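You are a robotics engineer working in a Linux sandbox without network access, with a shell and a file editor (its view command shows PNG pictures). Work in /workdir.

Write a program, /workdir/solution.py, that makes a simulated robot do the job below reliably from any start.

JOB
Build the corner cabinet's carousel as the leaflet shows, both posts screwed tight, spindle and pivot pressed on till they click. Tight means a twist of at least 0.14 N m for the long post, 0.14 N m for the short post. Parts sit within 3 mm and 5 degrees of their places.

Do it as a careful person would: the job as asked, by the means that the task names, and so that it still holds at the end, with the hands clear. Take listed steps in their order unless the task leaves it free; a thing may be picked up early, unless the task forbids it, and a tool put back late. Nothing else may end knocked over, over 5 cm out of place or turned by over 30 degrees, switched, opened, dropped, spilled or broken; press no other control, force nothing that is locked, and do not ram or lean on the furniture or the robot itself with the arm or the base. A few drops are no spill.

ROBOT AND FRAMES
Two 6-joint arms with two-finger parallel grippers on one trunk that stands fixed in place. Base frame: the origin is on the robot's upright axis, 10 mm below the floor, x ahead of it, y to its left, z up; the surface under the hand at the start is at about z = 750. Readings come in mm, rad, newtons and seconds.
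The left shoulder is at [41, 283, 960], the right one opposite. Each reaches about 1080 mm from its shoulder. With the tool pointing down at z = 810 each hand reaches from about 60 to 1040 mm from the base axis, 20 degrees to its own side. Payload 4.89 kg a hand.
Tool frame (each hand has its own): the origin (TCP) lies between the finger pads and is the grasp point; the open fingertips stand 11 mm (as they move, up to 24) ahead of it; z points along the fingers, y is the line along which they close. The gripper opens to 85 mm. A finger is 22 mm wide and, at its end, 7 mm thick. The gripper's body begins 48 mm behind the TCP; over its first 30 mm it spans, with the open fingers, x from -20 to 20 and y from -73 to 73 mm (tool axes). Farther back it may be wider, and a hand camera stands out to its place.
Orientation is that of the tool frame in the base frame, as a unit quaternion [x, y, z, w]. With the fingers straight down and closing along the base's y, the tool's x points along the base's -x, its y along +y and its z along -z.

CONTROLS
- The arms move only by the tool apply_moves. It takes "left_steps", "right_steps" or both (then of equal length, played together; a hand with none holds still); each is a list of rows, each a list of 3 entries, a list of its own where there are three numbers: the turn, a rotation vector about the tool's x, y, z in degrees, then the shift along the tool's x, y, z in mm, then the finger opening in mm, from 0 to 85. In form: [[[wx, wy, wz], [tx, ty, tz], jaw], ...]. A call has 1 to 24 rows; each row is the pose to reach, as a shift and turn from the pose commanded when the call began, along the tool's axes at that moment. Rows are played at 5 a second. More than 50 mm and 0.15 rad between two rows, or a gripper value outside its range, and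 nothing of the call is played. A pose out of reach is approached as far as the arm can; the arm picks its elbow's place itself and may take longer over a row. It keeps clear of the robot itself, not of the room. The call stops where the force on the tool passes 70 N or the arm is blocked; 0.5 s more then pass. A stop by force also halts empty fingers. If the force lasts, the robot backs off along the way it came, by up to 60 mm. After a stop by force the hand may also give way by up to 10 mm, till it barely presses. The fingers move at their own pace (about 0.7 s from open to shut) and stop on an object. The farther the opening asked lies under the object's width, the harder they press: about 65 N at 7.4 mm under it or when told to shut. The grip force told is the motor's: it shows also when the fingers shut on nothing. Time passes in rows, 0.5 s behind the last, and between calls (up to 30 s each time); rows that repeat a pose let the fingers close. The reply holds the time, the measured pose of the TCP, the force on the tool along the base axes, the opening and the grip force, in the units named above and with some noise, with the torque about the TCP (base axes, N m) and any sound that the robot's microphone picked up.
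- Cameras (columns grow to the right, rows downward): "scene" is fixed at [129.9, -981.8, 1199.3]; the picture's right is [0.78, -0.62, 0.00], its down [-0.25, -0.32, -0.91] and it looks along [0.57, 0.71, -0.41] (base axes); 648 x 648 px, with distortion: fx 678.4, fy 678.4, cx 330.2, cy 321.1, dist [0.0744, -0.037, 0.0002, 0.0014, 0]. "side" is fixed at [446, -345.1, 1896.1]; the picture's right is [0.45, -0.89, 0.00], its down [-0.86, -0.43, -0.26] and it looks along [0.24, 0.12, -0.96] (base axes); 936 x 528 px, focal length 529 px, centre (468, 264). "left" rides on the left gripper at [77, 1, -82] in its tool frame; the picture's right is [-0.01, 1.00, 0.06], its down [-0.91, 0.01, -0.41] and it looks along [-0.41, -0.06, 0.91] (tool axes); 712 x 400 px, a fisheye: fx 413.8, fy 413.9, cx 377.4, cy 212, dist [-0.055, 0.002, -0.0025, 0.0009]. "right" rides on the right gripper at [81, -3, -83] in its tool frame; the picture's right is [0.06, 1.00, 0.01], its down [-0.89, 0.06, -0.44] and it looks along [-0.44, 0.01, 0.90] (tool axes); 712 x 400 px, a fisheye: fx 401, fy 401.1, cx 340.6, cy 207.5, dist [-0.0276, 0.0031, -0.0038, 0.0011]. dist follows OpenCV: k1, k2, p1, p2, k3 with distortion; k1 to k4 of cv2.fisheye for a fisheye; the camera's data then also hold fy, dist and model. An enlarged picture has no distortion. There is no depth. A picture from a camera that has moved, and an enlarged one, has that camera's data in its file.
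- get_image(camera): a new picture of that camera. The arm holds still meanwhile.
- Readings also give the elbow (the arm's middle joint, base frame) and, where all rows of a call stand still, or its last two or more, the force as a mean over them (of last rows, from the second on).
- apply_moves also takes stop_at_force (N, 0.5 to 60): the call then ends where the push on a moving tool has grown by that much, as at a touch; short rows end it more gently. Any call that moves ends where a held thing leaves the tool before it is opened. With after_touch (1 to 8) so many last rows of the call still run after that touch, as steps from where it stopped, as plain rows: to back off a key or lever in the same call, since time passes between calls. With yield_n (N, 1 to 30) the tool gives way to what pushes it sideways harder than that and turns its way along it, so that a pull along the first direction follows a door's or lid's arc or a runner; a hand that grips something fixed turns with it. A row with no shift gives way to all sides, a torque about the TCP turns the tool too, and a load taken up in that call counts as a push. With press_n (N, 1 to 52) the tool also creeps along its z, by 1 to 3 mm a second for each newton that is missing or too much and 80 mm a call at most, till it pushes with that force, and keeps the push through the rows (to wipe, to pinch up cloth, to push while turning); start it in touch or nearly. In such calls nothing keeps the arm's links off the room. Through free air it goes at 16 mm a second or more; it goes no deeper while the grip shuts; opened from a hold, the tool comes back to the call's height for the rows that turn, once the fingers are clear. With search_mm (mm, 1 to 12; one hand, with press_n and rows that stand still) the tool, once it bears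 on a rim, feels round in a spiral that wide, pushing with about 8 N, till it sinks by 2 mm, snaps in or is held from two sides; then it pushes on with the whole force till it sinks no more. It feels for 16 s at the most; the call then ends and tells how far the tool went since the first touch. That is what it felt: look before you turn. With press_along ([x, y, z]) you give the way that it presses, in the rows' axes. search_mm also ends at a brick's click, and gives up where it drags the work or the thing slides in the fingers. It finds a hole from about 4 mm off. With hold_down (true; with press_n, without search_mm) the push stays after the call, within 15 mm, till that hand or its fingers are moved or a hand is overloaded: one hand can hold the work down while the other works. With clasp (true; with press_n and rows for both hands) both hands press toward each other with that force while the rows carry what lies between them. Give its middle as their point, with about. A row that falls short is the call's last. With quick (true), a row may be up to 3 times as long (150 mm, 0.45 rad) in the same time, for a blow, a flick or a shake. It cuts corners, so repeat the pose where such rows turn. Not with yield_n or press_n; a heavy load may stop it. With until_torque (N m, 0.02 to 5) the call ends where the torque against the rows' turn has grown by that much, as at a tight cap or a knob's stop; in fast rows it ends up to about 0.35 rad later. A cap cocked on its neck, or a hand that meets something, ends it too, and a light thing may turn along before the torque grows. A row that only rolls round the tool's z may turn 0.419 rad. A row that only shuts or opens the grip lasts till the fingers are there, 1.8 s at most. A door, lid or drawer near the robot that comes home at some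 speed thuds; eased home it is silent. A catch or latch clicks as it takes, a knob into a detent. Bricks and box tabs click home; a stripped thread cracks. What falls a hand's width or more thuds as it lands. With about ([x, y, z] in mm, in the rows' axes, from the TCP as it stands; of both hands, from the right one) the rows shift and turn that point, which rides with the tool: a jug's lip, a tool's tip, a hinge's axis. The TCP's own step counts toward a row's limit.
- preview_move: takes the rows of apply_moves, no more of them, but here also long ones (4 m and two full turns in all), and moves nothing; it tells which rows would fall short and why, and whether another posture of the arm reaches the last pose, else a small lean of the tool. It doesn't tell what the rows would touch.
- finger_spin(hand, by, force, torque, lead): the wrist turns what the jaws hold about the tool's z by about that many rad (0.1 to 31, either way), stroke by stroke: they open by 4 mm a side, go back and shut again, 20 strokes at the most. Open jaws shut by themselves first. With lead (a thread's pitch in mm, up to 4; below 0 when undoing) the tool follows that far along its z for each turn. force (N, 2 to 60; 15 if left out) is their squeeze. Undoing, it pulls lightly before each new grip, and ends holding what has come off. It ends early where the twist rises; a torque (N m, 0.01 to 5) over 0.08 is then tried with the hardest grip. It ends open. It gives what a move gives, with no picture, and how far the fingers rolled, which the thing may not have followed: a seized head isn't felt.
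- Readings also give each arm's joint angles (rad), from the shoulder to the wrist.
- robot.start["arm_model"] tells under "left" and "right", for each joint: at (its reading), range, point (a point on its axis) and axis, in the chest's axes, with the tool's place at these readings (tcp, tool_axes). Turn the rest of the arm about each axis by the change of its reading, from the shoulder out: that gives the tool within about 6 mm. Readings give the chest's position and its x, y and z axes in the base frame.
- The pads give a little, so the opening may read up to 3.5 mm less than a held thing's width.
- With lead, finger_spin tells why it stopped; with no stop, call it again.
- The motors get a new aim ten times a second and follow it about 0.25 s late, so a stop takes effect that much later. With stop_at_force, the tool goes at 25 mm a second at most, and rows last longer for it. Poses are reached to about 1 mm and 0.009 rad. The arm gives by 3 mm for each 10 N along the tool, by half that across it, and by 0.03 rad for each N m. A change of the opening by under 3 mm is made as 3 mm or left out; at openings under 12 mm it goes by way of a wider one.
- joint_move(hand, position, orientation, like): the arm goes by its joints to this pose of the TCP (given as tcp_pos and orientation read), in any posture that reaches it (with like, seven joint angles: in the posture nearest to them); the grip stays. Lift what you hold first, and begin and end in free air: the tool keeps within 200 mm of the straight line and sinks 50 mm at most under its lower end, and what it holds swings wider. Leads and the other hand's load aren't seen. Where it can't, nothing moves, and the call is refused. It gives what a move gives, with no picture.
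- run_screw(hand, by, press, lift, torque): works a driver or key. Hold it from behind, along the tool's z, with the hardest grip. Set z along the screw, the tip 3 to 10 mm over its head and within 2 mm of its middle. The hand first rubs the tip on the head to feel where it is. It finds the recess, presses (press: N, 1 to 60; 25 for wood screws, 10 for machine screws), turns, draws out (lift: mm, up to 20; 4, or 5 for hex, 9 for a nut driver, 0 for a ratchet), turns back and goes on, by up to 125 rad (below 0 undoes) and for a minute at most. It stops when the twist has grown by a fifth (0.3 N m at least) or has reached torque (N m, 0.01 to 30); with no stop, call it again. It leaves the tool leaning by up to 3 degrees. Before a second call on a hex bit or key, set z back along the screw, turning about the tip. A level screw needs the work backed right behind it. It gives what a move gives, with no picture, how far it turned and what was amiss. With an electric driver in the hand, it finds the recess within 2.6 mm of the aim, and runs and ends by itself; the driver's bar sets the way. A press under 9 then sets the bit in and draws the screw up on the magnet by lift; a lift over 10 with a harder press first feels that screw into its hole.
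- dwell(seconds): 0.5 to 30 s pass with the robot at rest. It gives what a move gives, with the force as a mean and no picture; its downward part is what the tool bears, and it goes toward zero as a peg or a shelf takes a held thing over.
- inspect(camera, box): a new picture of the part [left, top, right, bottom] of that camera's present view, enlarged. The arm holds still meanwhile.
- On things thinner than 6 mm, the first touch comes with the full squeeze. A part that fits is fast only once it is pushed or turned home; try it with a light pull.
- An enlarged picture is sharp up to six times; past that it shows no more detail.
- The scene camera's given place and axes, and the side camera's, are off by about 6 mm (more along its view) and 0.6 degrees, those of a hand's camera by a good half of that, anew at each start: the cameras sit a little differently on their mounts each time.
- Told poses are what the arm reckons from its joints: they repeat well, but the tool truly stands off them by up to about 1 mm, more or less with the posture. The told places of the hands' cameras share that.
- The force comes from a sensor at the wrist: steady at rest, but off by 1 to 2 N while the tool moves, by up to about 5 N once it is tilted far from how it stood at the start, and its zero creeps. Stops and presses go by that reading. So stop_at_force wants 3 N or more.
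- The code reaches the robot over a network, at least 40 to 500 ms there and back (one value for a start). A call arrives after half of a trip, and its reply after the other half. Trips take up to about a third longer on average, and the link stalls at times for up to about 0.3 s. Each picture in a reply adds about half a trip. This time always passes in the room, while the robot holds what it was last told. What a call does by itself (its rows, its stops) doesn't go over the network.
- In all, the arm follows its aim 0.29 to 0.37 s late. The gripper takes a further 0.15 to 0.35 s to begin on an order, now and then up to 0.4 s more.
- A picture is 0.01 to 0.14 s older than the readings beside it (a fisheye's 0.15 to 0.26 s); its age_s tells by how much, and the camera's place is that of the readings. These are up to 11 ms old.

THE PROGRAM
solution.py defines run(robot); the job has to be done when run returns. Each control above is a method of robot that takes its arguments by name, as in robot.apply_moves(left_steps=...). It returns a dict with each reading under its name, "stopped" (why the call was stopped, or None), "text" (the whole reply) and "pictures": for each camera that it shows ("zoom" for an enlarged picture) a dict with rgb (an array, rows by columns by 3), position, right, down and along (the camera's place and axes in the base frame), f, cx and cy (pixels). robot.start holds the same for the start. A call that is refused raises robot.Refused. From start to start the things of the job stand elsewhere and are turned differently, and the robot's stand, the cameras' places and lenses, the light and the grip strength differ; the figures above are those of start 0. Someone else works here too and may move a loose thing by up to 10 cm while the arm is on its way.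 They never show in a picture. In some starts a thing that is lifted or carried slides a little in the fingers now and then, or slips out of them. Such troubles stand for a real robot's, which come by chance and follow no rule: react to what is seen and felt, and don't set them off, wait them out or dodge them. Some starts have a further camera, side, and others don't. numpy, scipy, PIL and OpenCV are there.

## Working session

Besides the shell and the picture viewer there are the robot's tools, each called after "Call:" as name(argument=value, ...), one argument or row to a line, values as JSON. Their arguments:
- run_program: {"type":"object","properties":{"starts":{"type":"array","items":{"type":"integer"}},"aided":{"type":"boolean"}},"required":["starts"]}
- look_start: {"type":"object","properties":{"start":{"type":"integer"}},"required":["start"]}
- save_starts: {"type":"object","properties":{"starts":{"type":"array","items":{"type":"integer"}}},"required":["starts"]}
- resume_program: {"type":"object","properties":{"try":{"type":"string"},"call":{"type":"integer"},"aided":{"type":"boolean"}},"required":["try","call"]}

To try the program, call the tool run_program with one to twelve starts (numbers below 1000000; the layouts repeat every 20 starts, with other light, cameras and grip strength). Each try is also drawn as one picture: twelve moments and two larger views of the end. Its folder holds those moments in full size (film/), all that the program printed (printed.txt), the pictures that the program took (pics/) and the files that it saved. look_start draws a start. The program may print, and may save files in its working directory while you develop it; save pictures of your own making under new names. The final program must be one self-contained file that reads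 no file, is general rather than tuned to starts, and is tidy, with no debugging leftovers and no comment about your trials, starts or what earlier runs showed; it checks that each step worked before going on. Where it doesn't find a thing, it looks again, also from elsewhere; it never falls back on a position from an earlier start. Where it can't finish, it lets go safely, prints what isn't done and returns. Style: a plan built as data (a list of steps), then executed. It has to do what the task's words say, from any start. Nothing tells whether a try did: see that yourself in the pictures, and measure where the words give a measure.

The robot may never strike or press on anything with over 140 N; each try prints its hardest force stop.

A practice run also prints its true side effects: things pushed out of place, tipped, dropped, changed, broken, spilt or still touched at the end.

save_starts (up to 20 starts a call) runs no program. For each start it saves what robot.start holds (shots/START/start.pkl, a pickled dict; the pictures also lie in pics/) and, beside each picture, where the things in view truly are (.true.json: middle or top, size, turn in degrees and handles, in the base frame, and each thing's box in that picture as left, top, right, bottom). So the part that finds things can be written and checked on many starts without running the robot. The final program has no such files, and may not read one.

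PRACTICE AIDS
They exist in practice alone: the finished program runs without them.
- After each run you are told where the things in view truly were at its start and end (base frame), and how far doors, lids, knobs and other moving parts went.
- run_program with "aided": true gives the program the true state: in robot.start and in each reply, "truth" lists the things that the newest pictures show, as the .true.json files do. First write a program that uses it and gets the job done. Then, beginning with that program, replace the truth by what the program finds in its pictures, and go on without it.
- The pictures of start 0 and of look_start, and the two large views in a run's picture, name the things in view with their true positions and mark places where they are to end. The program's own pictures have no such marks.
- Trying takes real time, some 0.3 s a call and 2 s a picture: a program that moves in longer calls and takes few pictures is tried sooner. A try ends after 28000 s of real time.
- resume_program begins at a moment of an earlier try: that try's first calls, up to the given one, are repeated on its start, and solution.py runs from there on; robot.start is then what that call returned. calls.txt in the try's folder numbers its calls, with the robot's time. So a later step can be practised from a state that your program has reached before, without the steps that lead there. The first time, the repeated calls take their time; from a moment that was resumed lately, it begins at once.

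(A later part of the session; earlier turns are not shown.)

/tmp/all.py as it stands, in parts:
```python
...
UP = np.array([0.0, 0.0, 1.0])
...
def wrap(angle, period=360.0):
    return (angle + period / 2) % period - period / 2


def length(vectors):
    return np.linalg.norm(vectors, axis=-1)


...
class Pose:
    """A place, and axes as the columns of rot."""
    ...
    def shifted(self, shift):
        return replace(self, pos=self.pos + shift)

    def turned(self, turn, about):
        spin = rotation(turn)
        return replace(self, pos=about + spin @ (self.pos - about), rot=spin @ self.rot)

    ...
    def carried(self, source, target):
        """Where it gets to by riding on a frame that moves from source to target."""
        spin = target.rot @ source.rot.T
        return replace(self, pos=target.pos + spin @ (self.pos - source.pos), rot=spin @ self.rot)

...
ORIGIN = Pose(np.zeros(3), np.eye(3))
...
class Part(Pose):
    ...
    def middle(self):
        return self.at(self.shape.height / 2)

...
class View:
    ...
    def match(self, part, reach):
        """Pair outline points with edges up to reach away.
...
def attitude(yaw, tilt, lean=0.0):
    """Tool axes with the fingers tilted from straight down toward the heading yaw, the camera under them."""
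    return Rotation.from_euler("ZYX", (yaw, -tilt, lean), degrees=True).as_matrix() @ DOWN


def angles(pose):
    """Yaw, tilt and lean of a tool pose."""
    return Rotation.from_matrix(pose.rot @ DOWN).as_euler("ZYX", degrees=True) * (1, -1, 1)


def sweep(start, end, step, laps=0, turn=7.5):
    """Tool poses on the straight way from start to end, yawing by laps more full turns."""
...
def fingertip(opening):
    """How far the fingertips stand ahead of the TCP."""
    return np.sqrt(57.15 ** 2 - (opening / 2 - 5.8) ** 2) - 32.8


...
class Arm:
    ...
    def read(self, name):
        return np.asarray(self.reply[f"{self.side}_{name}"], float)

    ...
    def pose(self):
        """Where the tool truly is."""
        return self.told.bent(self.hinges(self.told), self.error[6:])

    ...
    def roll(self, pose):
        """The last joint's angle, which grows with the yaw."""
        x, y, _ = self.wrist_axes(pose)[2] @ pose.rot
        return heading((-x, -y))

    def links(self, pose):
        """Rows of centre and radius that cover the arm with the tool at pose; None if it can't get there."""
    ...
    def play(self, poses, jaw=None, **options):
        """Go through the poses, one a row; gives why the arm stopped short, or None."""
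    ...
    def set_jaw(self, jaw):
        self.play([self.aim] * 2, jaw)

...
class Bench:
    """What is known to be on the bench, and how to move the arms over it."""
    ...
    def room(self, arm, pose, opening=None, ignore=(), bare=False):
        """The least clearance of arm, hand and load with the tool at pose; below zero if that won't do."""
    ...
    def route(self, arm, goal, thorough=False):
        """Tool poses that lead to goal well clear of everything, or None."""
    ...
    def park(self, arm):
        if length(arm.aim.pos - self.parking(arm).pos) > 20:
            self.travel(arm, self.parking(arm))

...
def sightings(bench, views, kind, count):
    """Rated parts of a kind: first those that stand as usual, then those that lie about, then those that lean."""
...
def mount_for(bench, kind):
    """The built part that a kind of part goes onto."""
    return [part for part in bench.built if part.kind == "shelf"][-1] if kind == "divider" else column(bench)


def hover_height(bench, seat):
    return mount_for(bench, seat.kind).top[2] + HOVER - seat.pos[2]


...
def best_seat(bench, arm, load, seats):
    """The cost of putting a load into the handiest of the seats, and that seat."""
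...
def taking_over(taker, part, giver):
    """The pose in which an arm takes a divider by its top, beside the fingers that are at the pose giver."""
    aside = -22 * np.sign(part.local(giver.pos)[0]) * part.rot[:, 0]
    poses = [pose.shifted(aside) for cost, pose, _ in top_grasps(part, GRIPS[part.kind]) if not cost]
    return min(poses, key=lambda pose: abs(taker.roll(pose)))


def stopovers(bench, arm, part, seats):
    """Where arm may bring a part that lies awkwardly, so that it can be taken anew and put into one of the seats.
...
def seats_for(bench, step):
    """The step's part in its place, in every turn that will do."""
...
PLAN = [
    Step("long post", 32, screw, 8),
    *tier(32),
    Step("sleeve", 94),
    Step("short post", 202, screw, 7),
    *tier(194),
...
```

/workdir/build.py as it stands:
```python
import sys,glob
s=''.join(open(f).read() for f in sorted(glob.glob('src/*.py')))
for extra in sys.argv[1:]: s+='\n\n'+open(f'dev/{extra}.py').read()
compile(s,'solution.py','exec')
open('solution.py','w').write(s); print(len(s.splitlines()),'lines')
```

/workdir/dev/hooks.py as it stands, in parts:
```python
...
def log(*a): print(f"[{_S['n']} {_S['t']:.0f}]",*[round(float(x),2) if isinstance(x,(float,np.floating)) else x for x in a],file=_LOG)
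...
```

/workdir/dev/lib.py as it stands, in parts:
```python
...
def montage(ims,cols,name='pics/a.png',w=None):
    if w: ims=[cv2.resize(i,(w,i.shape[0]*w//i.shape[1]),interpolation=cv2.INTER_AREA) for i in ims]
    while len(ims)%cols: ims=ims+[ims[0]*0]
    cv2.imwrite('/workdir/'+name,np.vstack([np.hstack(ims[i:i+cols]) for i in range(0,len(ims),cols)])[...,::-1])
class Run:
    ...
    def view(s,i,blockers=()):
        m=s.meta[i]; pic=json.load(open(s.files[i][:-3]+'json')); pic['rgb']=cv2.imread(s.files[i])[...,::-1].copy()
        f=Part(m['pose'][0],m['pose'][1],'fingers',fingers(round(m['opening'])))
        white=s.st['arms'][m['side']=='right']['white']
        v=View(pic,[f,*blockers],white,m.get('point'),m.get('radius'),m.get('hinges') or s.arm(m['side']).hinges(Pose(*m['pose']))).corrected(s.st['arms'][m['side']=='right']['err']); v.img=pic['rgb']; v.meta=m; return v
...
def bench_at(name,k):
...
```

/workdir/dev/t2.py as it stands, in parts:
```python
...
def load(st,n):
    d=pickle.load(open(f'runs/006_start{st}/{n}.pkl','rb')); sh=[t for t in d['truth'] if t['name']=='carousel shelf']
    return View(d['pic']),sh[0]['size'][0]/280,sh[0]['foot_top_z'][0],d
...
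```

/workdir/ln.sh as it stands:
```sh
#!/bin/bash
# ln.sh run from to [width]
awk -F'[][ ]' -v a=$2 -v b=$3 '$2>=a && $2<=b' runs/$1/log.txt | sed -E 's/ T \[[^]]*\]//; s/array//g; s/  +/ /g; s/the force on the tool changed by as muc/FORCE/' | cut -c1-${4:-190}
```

```bash
cd /workdir
cat > dev/t26.py <<'EOF'
exec(open('/workdir/dev/lib.py').read())
name='019_start104'; r=Run(name); b=bench_at(name,3); b.loose.remove(min(b.loose,key=lambda p:length(p.pos-(818,100,745))))
I=[i for i,m in enumerate(r.meta) if m['n']<=299][-2:]; V=[r.view(i,b.parts) for i in I]
ims=[]
for st in sightings(b,V,'divider',1):
    st=sorted(st,key=lambda x:-x[0]); print([(round(s,2),p.middle.round()) for s,p in st[:4]])
for v in V:
    im=v.img.copy(); ims.append(im)
montage(ims,2,w=560)
EOF
python3 dev/t26.py
cat > dev/t27.py <<'EOF'
exec(open('/workdir/dev/lib.py').read())
name='019_start101'; b=bench_at(name,5); a,g=b.arms
a.aim=Pose(np.array([562.1,38.58,1139.96]),attitude(-.3,-.1,-45)); a.reply=dict(a.reply,left_opening=4.2)
gp=Pose(np.array([487.12,-2.23,1130.57]),attitude(0,0,45))
seats=seats_for(b,PLAN[5])
for pl in stopovers(b,g,seats[0],seats):
    a.load=pl.carried(a.aim,ORIGIN); print(a.load.pos, taking_over(a,pl,gp).pos)
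    c,s=best_seat(b,a,a.load,seats); print(c,s and s.pos)
    above=ORIGIN.carried(a.load,s).shifted(UP*(hover_height(b,s)+18)); m=mount_for(b,'divider')
    print('start',b.room(a,a.aim),a.roll(a.aim))
    for t in (0,50,-50,35,-35):
        p=above.turned(UP*t,m.pos); print(t,p.pos,angles(p),round(a.roll(p)),b.room(a,p),bool(b.route(a,p,True)))
    break
EOF
python3 dev/t27.py; ./ln.sh 019_start101 393 399 200 | grep -v -E "STEP|TROUB"
```

```text
[(0.51, array([743.,   6., 770.])), (0.46, array([753.,  41., 771.])), (0.43, array([761.,  75., 770.])), (0.4, array([755.,  74., 770.]))]
[(0.5, array([794.,  66., 788.])), (0.48, array([770.,  36., 787.])), (0.44, array([744.,   6., 787.])), (0.44, array([773.,  70., 787.]))]
[(0.0, array([767.,  -1., 780.])), (0.0, array([818.,  64., 770.])), (0.0, array([805.,  31., 770.])), (0.0, array([798.,  -5., 770.]))]
[21.73 -0.58 54.14] [ 562.1    38.02 1140.15]
inf None
[393 1012] r 15 [ 390.21 -524.71 1131.7 ] [-40.5 -0.1 -0. ] F [0.5 0.1 0.1] o 44.5 0.0 
[394 1018] l 24 {'stop_at_force': 5} [ 562.8 38.58 1020.36] [ -0.3 -0.1 -45.3] F [-0.1 1.3 0.9] o 4.2 64.9 
[395 1023] l 24 {'stop_at_force': 5} [562.4 38.18 901.06] [ -0.3 -0.1 -45.3] F [0.3 1.3 0.8] o 4.2 65.0 
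[396 1027] l 24 {'stop_at_force': 5} [562.3 38.48 844.56] [ -0.2 -0.1 -45.3] F [0.2 0.5 1.6] o 4.2 65.0 FORCE 
[397 1028] l 2 [562.3 38.48 844.66] [ -0.2 -0.1 -45.3] F [0.3 1. 0.6] o 14.8 0.2 
[398 1030] l 3 [562.5 66.57 872.57] [ -0.2 -0.2 -45.4] F [0.2 1. 0.4] o 14.8 0.0 
[399 1034] l 19 [ 391.02 524.27 1133.44] [40.5 0.2 0. ] F [ 1.4 1. -0.3] o 14.8 0.0 Traceback (most recent call last):
  File "/workdir/dev/t27.py", line 9, in <module>
    above=ORIGIN.carried(a.load,s).shifted(UP*(hover_height(b,s)+18)); m=mount_for(b,'divider')
          ~~~~~~~~~~~~~~^^^^^^^^^^
  File "/tmp/all.py", line 102, in carried
    spin = target.rot @ source.rot.T
           ^^^^^^^^^^
AttributeError: 'NoneType' object has no attribute 'rot'
```

View /workdir/pics/a.png

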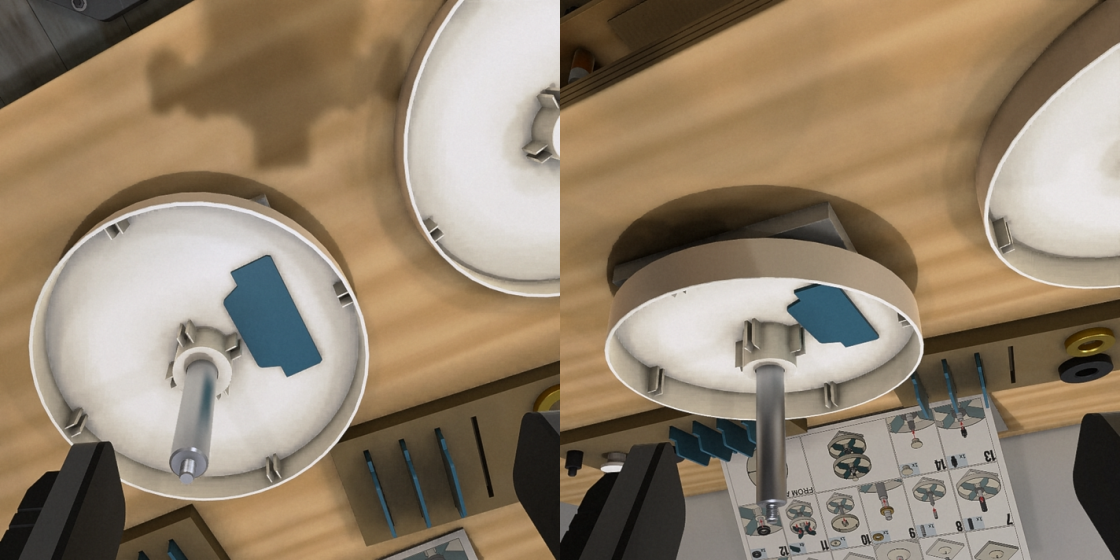

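```bash
cd /workdir && cat > dev/drag.py <<'EOF'
def run(robot):
    b=Bench(robot); a=b.arms[0]; T=robot.start['truth']
    sh=[t for t in T if t['name']=='carousel shelf']; level=sh[0]['centre'][2]-sh[0]['size'][2]/2
    base=np.array([t for t in T if t['name']=='carousel base'][0]['centre'],float)
    d=max([t for t in T if t['name']=='shelf divider'],key=lambda t:t['centre'][1]); c=np.array(d['centre'],float)
    def go(p,step=25,**k): return a.play(sweep(a.aim,p,step),**k)
    def where():
        r=robot.get_image(camera='left'); t=min([t for t in r['truth'] if t['name']=='shelf divider'],key=lambda t:length(t['centre']-a.pose.pos)); return np.array(t['centre'],float),t['yaw'],t['tilt']
    b.park(b.arms[1])
    g=Pose(c+UP*27,attitude(wrap(d['yaw'],180),0)); go(g.shifted(UP*80),jaw=16); go(g,8); a.set_jaw(0); go(g.shifted(UP*150))
    spot=np.array([base[0]-215,base[1]+60,level+80]); go(Pose(spot+UP*100,attitude(0,0))); go(Pose(spot,attitude(0,0,-35))); a.set_jaw(30); go(Pose(spot+UP*120,attitude(0,0)),jaw=0)
    for tilt,force,way in ((0,3,(0,40,0)),(30,3,(0,-40,0)),(30,3,(-30,0,0)),(30,8,(30,0,0))):
        p,y,t=where(); rot=attitude(0,tilt); tip=Pose(np.append(p[:2],level+4)+UP*11*np.sin(np.radians(tilt))-rot[:,2]*fingertip(0),rot)
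        go(tip.shifted(UP*15)); go(tip.shifted(-UP*8),2,stop_at_force=3); go(a.aim.shifted(-UP*force*.45)); f=a.read('force')
        go(a.aim.shifted(np.array(way)),4); f2=a.read('force'); go(a.aim.shifted(UP*100)); print(tilt,way,t,f,f2,where()[0]-p)
EOF
python3 build.py drag
```

```text
1998 lines
```

Call:
run_program(
  starts=[0,3,17],
  aided=true,
)

```text
start 0: the program ran to its end; ended at 69 s after 37 calls; force stops 0; side effects: none; picture: runs/020_start0/film.png
truly, at the start (base frame, mm): carousel base middle [647.0, -164.0, 771.0], turned 101.0 degrees; thrust bearing middle [809.0, 144.0, 775.0], turned 42.0 degrees; carousel shelf middle [611.0, 96.0, 769.0], turned -79.0 degrees; shelf divider middle [825.0, -18.0, 779.0], turned 171.0 degrees; shelf divider middle [831.0, 16.0, 779.0], turned 171.0 degrees; shelf divider middle [836.0, 51.0, 779.0], turned 171.0 degrees; shelf divider middle [841.0, 86.0, 779.0], turned 171.0 degrees; lock ring middle [878.0, 135.0, 776.0], turned 173.0 degrees; spacer sleeve middle [831.0, 262.0, 800.0], turned 54.0 degrees; thrust bearing middle [839.0, -430.0, 775.0], turned 7.0 degrees; carousel shelf middle [626.0, -502.0, 769.0], turned -17.0 degrees; shelf divider middle [851.0, -251.0, 779.0], turned -168.0 degrees; shelf divider middle [858.0, -285.0, 779.0], turned -168.0 degrees; shelf divider middle [866.0, -320.0, 779.0], turned -168.0 degrees; shelf divider middle [873.0, -355.0, 779.0], turned -168.0 degrees; lock ring middle [909.0, -399.0, 776.0], turned 111.0 degrees
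truly, at the end (base frame, mm): carousel base middle [647.0, -164.0, 771.0], turned 101.0 degrees; thrust bearing middle [809.0, 144.0, 775.0], turned 42.0 degrees; carousel shelf middle [611.0, 96.0, 769.0], turned -79.0 degrees; shelf divider middle [825.0, -18.0, 779.0], turned 171.0 degrees; shelf divider middle [831.0, 17.0, 779.0], turned 171.0 degrees; shelf divider middle [836.0, 52.0, 779.0], turned 171.0 degrees; shelf divider middle [444.0, -110.0, 752.0], turned 178.0 degrees; lock ring middle [878.0, 135.0, 776.0], turned 173.0 degrees; spacer sleeve middle [831.0, 262.0, 800.0], turned 54.0 degrees; thrust bearing middle [839.0, -430.0, 775.0], turned 7.0 degrees; carousel shelf middle [626.0, -502.0, 769.0], turned -17.0 degrees; shelf divider middle [851.0, -251.0, 779.0], turned -168.0 degrees; shelf divider middle [858.0, -285.0, 779.0], turned -168.0 degrees; shelf divider middle [866.0, -320.0, 779.0], turned -168.0 degrees; shelf divider middle [873.0, -355.0, 779.0], turned -168.0 degrees; lock ring middle [909.0, -399.0, 776.0], turned 111.0 degrees
0 (0, 40, 0) 90 [-0.5  0.7  3.1] [-0.1 -2.5  4.7] [ 1. 28.  0.]
30 (0, -40, 0) 90 [-0.3 -1.9  2. ] [-0.5 -0.6  2.6] [  1. -34.   0.]
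30 (-30, 0, 0) 90 [-0.5 -2.   2.2] [-0.1 -2.8 -1.1] [-23.   0.   0.]
30 (30, 0, 0) 90 [-4.3 -1.1  3.6] [-5.1 -2.6  8.1] [27.  0.  0.]

start 3: the program ran to its end; ended at 61 s after 37 calls; force stops 0; side effects: none; picture: runs/020_start3/film.png
truly, at the start (base frame, mm): carousel base middle [616.0, -167.0, 760.0], turned -56.0 degrees; thrust bearing middle [737.0, 173.0, 764.0], turned -80.0 degrees; carousel shelf middle [482.0, 159.0, 757.0], turned -94.0 degrees; shelf divider middle [773.0, -14.0, 768.0], turned 177.0 degrees; shelf divider middle [775.0, 23.0, 768.0], turned 177.0 degrees; shelf divider middle [777.0, 60.0, 768.0], turned 177.0 degrees; shelf divider middle [779.0, 97.0, 768.0], turned 177.0 degrees; lock ring middle [812.0, 146.0, 765.0], turned -47.0 degrees; spacer sleeve middle [750.0, 278.0, 790.0], turned 0.0 degrees; thrust bearing middle [879.0, -384.0, 764.0], turned 10.0 degrees; carousel shelf middle [619.0, -529.0, 757.0], turned -50.0 degrees; shelf divider middle [822.0, -231.0, 768.0], turned -149.0 degrees; shelf divider middle [841.0, -263.0, 768.0], turned -149.0 degrees; shelf divider middle [860.0, -294.0, 768.0], turned -149.0 degrees; shelf divider middle [879.0, -326.0, 768.0], turned -149.0 degrees; lock ring middle [947.0, -382.0, 765.0], turned -93.0 degrees
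truly, at the end (base frame, mm): carousel base middle [616.0, -167.0, 760.0], turned -56.0 degrees; thrust bearing middle [737.0, 173.0, 764.0], turned -80.0 degrees; carousel shelf middle [482.0, 159.0, 757.0], turned -94.0 degrees; shelf divider middle [773.0, -14.0, 768.0], turned 177.0 degrees; shelf divider middle [775.0, 23.0, 768.0], turned 177.0 degrees; shelf divider middle [777.0, 60.0, 768.0], turned 177.0 degrees; shelf divider middle [402.0, -109.0, 739.0], turned 178.0 degrees; lock ring middle [812.0, 146.0, 765.0], turned -47.0 degrees; spacer sleeve middle [750.0, 278.0, 790.0], turned 0.0 degrees; thrust bearing middle [879.0, -384.0, 764.0], turned 10.0 degrees; carousel shelf middle [619.0, -529.0, 757.0], turned -50.0 degrees; shelf divider middle [822.0, -231.0, 768.0], turned -149.0 degrees; shelf divider middle [841.0, -263.0, 768.0], turned -149.0 degrees; shelf divider middle [860.0, -294.0, 768.0], turned -149.0 degrees; shelf divider middle [879.0, -326.0, 768.0], turned -149.0 degrees; lock ring middle [947.0, -382.0, 765.0], turned -93.0 degrees
0 (0, 40, 0) 90 [ 0.  -0.3  2.8] [ 0.4 -1.3  2.8] [-1. 40.  0.]
30 (0, -40, 0) 90 [ 0.4 -0.3  3.3] [-0.2  0.4  3.6] [  1. -40.   0.]
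30 (-30, 0, 0) 90 [-0.1 -0.2  3.5] [ 0.9 -0.7  2.7] [-30.   0.   0.]
30 (30, 0, 0) 90 [-0.7  1.3  9.7] [-2.7 -1.2  7.8] [29.  0.  0.]

start 17: the program ran to its end; ended at 66 s after 37 calls; force stops 0; side effects: none; picture: runs/020_start17/film.png
truly, at the start (base frame, mm): carousel base middle [662.0, -82.0, 753.0], turned -82.0 degrees; thrust bearing middle [821.0, 257.0, 757.0], turned -143.0 degrees; carousel shelf middle [545.0, 235.0, 750.0], turned 34.0 degrees; shelf divider middle [831.0, 101.0, 761.0], turned 173.0 degrees; shelf divider middle [836.0, 137.0, 761.0], turned 173.0 degrees; shelf divider middle [840.0, 173.0, 761.0], turned 173.0 degrees; shelf divider middle [845.0, 210.0, 761.0], turned 173.0 degrees; lock ring middle [897.0, 274.0, 758.0], turned -10.0 degrees; spacer sleeve middle [829.0, 390.0, 783.0], turned 176.0 degrees; thrust bearing middle [898.0, -313.0, 757.0], turned 20.0 degrees; carousel shelf middle [715.0, -383.0, 750.0], turned -63.0 degrees; shelf divider middle [890.0, -130.0, 761.0], turned -161.0 degrees; shelf divider middle [901.0, -164.0, 761.0], turned -161.0 degrees; shelf divider middle [913.0, -199.0, 761.0], turned -161.0 degrees; shelf divider middle [924.0, -234.0, 761.0], turned -161.0 degrees; lock ring middle [968.0, -275.0, 758.0], turned -87.0 degrees
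truly, at the end (base frame, mm): carousel base middle [662.0, -82.0, 753.0], turned -82.0 degrees; thrust bearing middle [821.0, 257.0, 757.0], turned -143.0 degrees; carousel shelf middle [545.0, 235.0, 750.0], turned 34.0 degrees; shelf divider middle [831.0, 101.0, 761.0], turned 173.0 degrees; shelf divider middle [836.0, 137.0, 761.0], turned 173.0 degrees; shelf divider middle [840.0, 173.0, 761.0], turned 173.0 degrees; shelf divider middle [462.0, -19.0, 733.0], turned 175.0 degrees; lock ring middle [897.0, 274.0, 758.0], turned -10.0 degrees; spacer sleeve middle [829.0, 390.0, 783.0], turned 176.0 degrees; thrust bearing middle [898.0, -313.0, 757.0], turned 20.0 degrees; carousel shelf middle [715.0, -383.0, 750.0], turned -63.0 degrees; shelf divider middle [890.0, -130.0, 761.0], turned -161.0 degrees; shelf divider middle [901.0, -164.0, 761.0], turned -161.0 degrees; shelf divider middle [913.0, -199.0, 761.0], turned -161.0 degrees; shelf divider middle [924.0, -234.0, 761.0], turned -161.0 degrees; lock ring middle [968.0, -275.0, 758.0], turned -87.0 degrees
0 (0, 40, 0) 90 [-0.8 -0.2  3. ] [-0.4 -1.2  1.9] [ 0. 37.  0.]
30 (0, -40, 0) 90 [-0.6  1.   4.2] [-0.5  2.2  4. ] [  1. -38.   0.]
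30 (-30, 0, 0) 90 [-0.6  0.6  4. ] [-0.2  1.   1.2] [-15.  -1.   0.]
30 (30, 0, 0) 90 [-3.  -1.   6.6] [-5.   0.4 11.8] [28. -1.  0.]
```

```bash
cd /workdir && python3 build.py hooks; grep -h "out of reach, app" runs/01[5-9]_*/log.txt | sed -E 's/ F .*row [0-9]+:/ /' | cut -c1-170 | sort -k5 | uniq | head -8; ./ln.sh 019_start106 578 581 100; cat > dev/t28.py <<'EOF'
exec(open('/workdir/dev/lib.py').read())
b=bench_at('019_start106',11); l,r=b.arms
m=l.robot.start['arm_model']
for s in('left','right'): print(np.array(m[s]['point']).round(),m[s]['tcp'])
print(l.offset,r.offset,l.upper,l.fore,l.wrist,l.hand,r.aim.pos)
p=Pose(np.array([295.11,-223.85,1125.72]),attitude(-10.3,27.7))
A,B=l.links(p),r.links(r.aim); D=cdist(A[:,:3],B[:,:3])-A[:,3:]-B[:,3]; i,j=np.unravel_index(D.argmin(),D.shape); print(D.min(),i,j,A[i],B[j],B[0],B[8])
EOF
python3 dev/t28.py
```

```text
2077 lines
[581 1519]   r 10  [ 216.98 -585.04  999.67] [42.9 36.   0. ]  the arm would meet the robot's body; short by 14.0 mm and 0.105 rad)"]
[737 2684]   r 10  [ 217.47 -582.04 1000.17] [44.2 35.9  0.4]  the arm would meet the robot's body; short by 11.0 mm and 0.07 rad)"]
[815 3265]   r 10  [ 217.77 -582.44  999.67] [44.7 35.9 -0.1]  the arm would meet the robot's body; short by 11.0 mm and 0.07 rad)"]
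[979 4462]   r 10  [ 218.07 -582.34  999.47] [44.4 35.9 -0. ]  the arm would meet the robot's body; short by 11.0 mm and 0.07 rad)"]
[893 3846]   r 10  [ 219.87 -579.74  999.77] [45.8 35.9 -0.2]  the arm would meet the robot's body; short by 8.0 mm and 0.052 rad)"]
[659 2102]   r 10  [ 220.96 -577.84  998.77] [46.7 35.9 -0.1]  the arm would meet the robot's body; short by 5.0 mm and 0.035 rad)"]
[557 1352]   l 8  [ 295.11 -223.85 1125.72] [-10.3  27.7  -0.2]  the arm would meet the other arm; short by 14.0 mm and 0.07 rad)']
[578 1486] r 15 [ 207.39 -603.46 999.67] [34.7 36.1 -0. ] F [ 0.1 0.6 -0.8] o 85.1 0.1 
[579 1486] STOCK shelf [] next 0.14 60s []
[580 1518] r 2 [ 207.39 -603.46 999.77] [34.7 36. 0. ] F [ 0. 0.5 -1.1] o 85.1 0.1 
[581 1519] r 10 [ 216.98 -585.04 999.67] [42.9 36. 0. ] F [ 0. 0.2 -0.9] o 85.1 0.1 ["right hand out
[581 1519] TROUBLE the right arm was stopped: out of reach
[[ 60. 420.   0.]
 [ 38. 284.   0.]
 [ 38. 284.   0.]
 [190. 392. 404.]
 [558. 333. 281.]
 [538. 208. 281.]
 [636. 192. 181.]] [636.3, 192.2, 39.1]
[[  60. -420.    0.]
 [  81. -284.    0.]
 [  81. -284.    0.]
 [ 200. -435.  401.]
 [ 578. -494.  315.]
 [ 597. -368.  315.]
 [ 696. -384.  215.]] [696.1, -383.7, 73.1]
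-133.97306000000003 133.95102000000003 425.0218370549753 392.0199197292939 99.96308999999997 242.12179 [ 389.92 -525.26 1138.41]
140.68888529445215 27 2 [ 175.23 -202.06 1357.8    46.  ] [   3.8  -372.43 1356.96   55.  ] [ -70.57 -309.11 1349.1    55.  ] [ 226.9  -562.39 1380.56   55.  ]
```

```bash
cd /workdir; python3 - <<'EOF'
import re,glob,collections,numpy as np
D=collections.defaultdict(list)
for f in glob.glob('runs/01[678]_*/log.txt'):
    best={}
    for l in open(f):
        m=re.match(r'\[(\d+) \d+\] PIN ([a-z ]+) \[([\d.]+) +([\d.]+) *\]',l)
        if m:
            a,b=float(m[3]),float(m[4]); k=(m[1],m[2])
            if k not in best or a+b>sum(best[k]): best[k]=(a,b)
    for (n,k),v in best.items(): D[k].append(v)
for k,v in D.items():
    v=np.array(v); v=v[v.mean(1)>.4]; print(k,len(v),'mean',np.sort(v.mean(1))[:6].round(2),'med',np.median(v).round(2),'min',np.sort(v.min(1))[:6])
EOF
grep -h "STOCK" runs/01[6789]_*/log.txt | awk -F'[][ ]' '$2>75' | grep -v "\[\] next" | sed -E 's/np.float64//g; s/array//' | cut -c1-90 | head -40
```

```text
base 52 mean [0.75 0.76 0.76 0.77 0.77 0.8 ] med 0.87 min [0.62 0.7  0.73 0.75 0.75 0.76]
long post 170 mean [0.58 0.6  0.62 0.62 0.62 0.64] med 0.72 min [0.5  0.57 0.59 0.59 0.6  0.6 ]
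bearing 103 mean [0.85 0.86 0.88 0.89 0.9  0.9 ] med 0.93 min [0.81 0.82 0.83 0.85 0.86 0.87]
shelf 288 mean [0.72 0.72 0.73 0.73 0.74 0.74] med 0.81 min [0.67 0.69 0.7  0.7  0.7  0.7 ]
divider 408 mean [0.54 0.55 0.56 0.58 0.58 0.59] med 0.91 min [0.52 0.54 0.54 0.56 0.56 0.57]
lock ring 100 mean [0.73 0.77 0.78 0.78 0.78 0.8 ] med 0.89 min [0.62 0.63 0.69 0.69 0.71 0.73]
sleeve 46 mean [0.82 0.88 0.88 0.91 0.92 0.92] med 0.96 min [0.66 0.83 0.87 0.88 0.9  0.9 ]
short post 137 mean [0.75 0.78 0.79 0.8  0.8  0.8 ] med 0.86 min [0.7  0.71 0.74 0.74 0.76 0.77]
spindle 75 mean [0.66 0.7  0.71 0.72 0.73 0.74] med 0.8 min [0.63 0.66 0.67 0.67 0.67 0.67]
pivot 46 mean [0.91 0.91 0.92 0.92 0.92 0.93] med 0.97 min [0.89 0.9  0.9  0.9  0.9  0.91]
tray 13 mean [0.86 0.88 0.88 0.89 0.89 0.89] med 0.91 min [0.81 0.84 0.86 0.88 0.88 0.89]
[649 1510] STOCK pivot [0.95] next 0.00 0s [(([ 772., -585.,  775.]), 'up')]
[475 1331] STOCK shelf [0.74] next 0.00 12s [(([581.,  76., 766.]), 'up')]
[649 1879] STOCK spindle [0.61] next 0.00 5s [(([ 603., -664.,  758.]), 'LYING')]
[314 810] STOCK lock ring [0.83] next 0.00 1s [(([ 908., -399.,  775.]), 'up')]
[335 849] STOCK lock ring [0.82] next 0.00 1s [(([ 909., -399.,  775.]), 'up')]
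[356 888] STOCK lock ring [0.84] next 0.00 1s [(([ 908., -399.,  776.]), 'up')]
[377 927] STOCK lock ring [0.82] next 0.00 1s [(([ 909., -399.,  775.]), 'up')]
[398 966] STOCK lock ring [0.82] next 0.00 1s [(([ 908., -399.,  775.]), 'up')]
[290 763] STOCK divider [0.61] next 0.37 3s [(([ 861., -298.,  768.]), 'up')]
[314 814] STOCK divider [0.7] next 0.43 1s [(([ 862., -298.,  767.]), 'up')]
[338 864] STOCK divider [0.67] next 0.35 1s [(([ 862., -297.,  767.]), 'up')]
[362 914] STOCK divider [(0.63)] next 0.34 1s [(([ 851., -304.,  767.]), 'up')]
[386 965] STOCK divider [(0.59)] next 0.45 3s [(([ 851., -304.,  767.]), 'up')]
[161 404] STOCK bearing [0.85] next 0.00 4s [(([791., 325., 760.]), 'up')]
[542 1386] STOCK divider [0.87] next 0.61 5s [(([600.,   1., 738.]), 'LYING')]
[569 1462] STOCK divider [0.69] next 0.00 1s [(([776., -28., 767.]), 'up')]
[616 1581] STOCK divider [0.89] next 0.23 4s [(([600.,   0., 738.]), 'LYING')]
[646 1667] STOCK divider [0.87] next 0.43 7s [(([600.,   1., 739.]), 'LYING')]
[675 1757] STOCK divider [0.84] next 0.36 6s [(([600.,   1., 738.]), 'LYING')]
[705 1850] STOCK divider [0.84] next 0.42 7s [(([598.,   1., 738.]), 'LYING')]
[735 1944] STOCK divider [0.88] next 0.00 8s [(([597.,  -2., 739.]), 'LYING')]
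[148 366] STOCK bearing [0.8] next 0.00 4s [(([692., 349., 769.]), 'up')]
[180 494] STOCK bearing [(0.65)] next 0.00 3s [(([ 758., -184.,  772.]), 'up')]
[542 1437] STOCK bearing [0.84] next 0.18 4s [(([642., 386., 772.]), 'up')]
[400 2052] STOCK long post [0.46] next 0.43 36s [(([ 399., -595.,  750.]), 'LYING')]
[609 1491] STOCK spindle [0.59] next 0.21 14s [(([ 780., -385.,  748.]), 'LYING')]
[198 477] STOCK shelf [0.75] next 0.00 12s [(([533., 185., 751.]), 'up')]
[273 668] STOCK divider [0.84] next 0.00 1s [(([842., 128., 763.]), 'up')]
[293 704] STOCK divider [0.79] next 0.31 1s [(([843., 129., 762.]), 'up')]
[343 815] STOCK divider [0.82] next 0.52 24s [(([ 623., -152.,  791.]), 'LYING')]
[371 928] STOCK divider [(0.78)] next 0.39 25s [(([ 625., -159.,  778.]), 'LYING')]
[89 227] STOCK long post [0.72] next 0.15 1s [(([697., 346., 833.]), 'up')]
[385 932] STOCK short post [0.7] next 0.30 64s [(([ 874., -353.,  824.]), 'up')]
[576 1454] STOCK divider [0.83] next 0.38 20s [(([ 735., -156.,  740.]), 'LYING')]
[87 224] STOCK long post [0.65] next 0.32 8s [(([837., 214., 850.]), 'up')]
[299 680] STOCK divider [0.51] next 0.50 22s [(([743.,   6., 770.]), 'up')]
[317 737] STOCK divider [0.5] next 0.49 19s [(([825.,  60., 787.]), 'up')]
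[150 366] STOCK bearing [0.83] next 0.16 12s [(([ 572., -409.,  743.]), 'up')]
[251 608] STOCK divider [0.88] next 0.32 1s [(([ 687., -409.,  766.]), 'up')]
[403 948] STOCK short post [0.66] next 0.38 147s [(([ 565., -445.,  751.]), 'LYING')]
```

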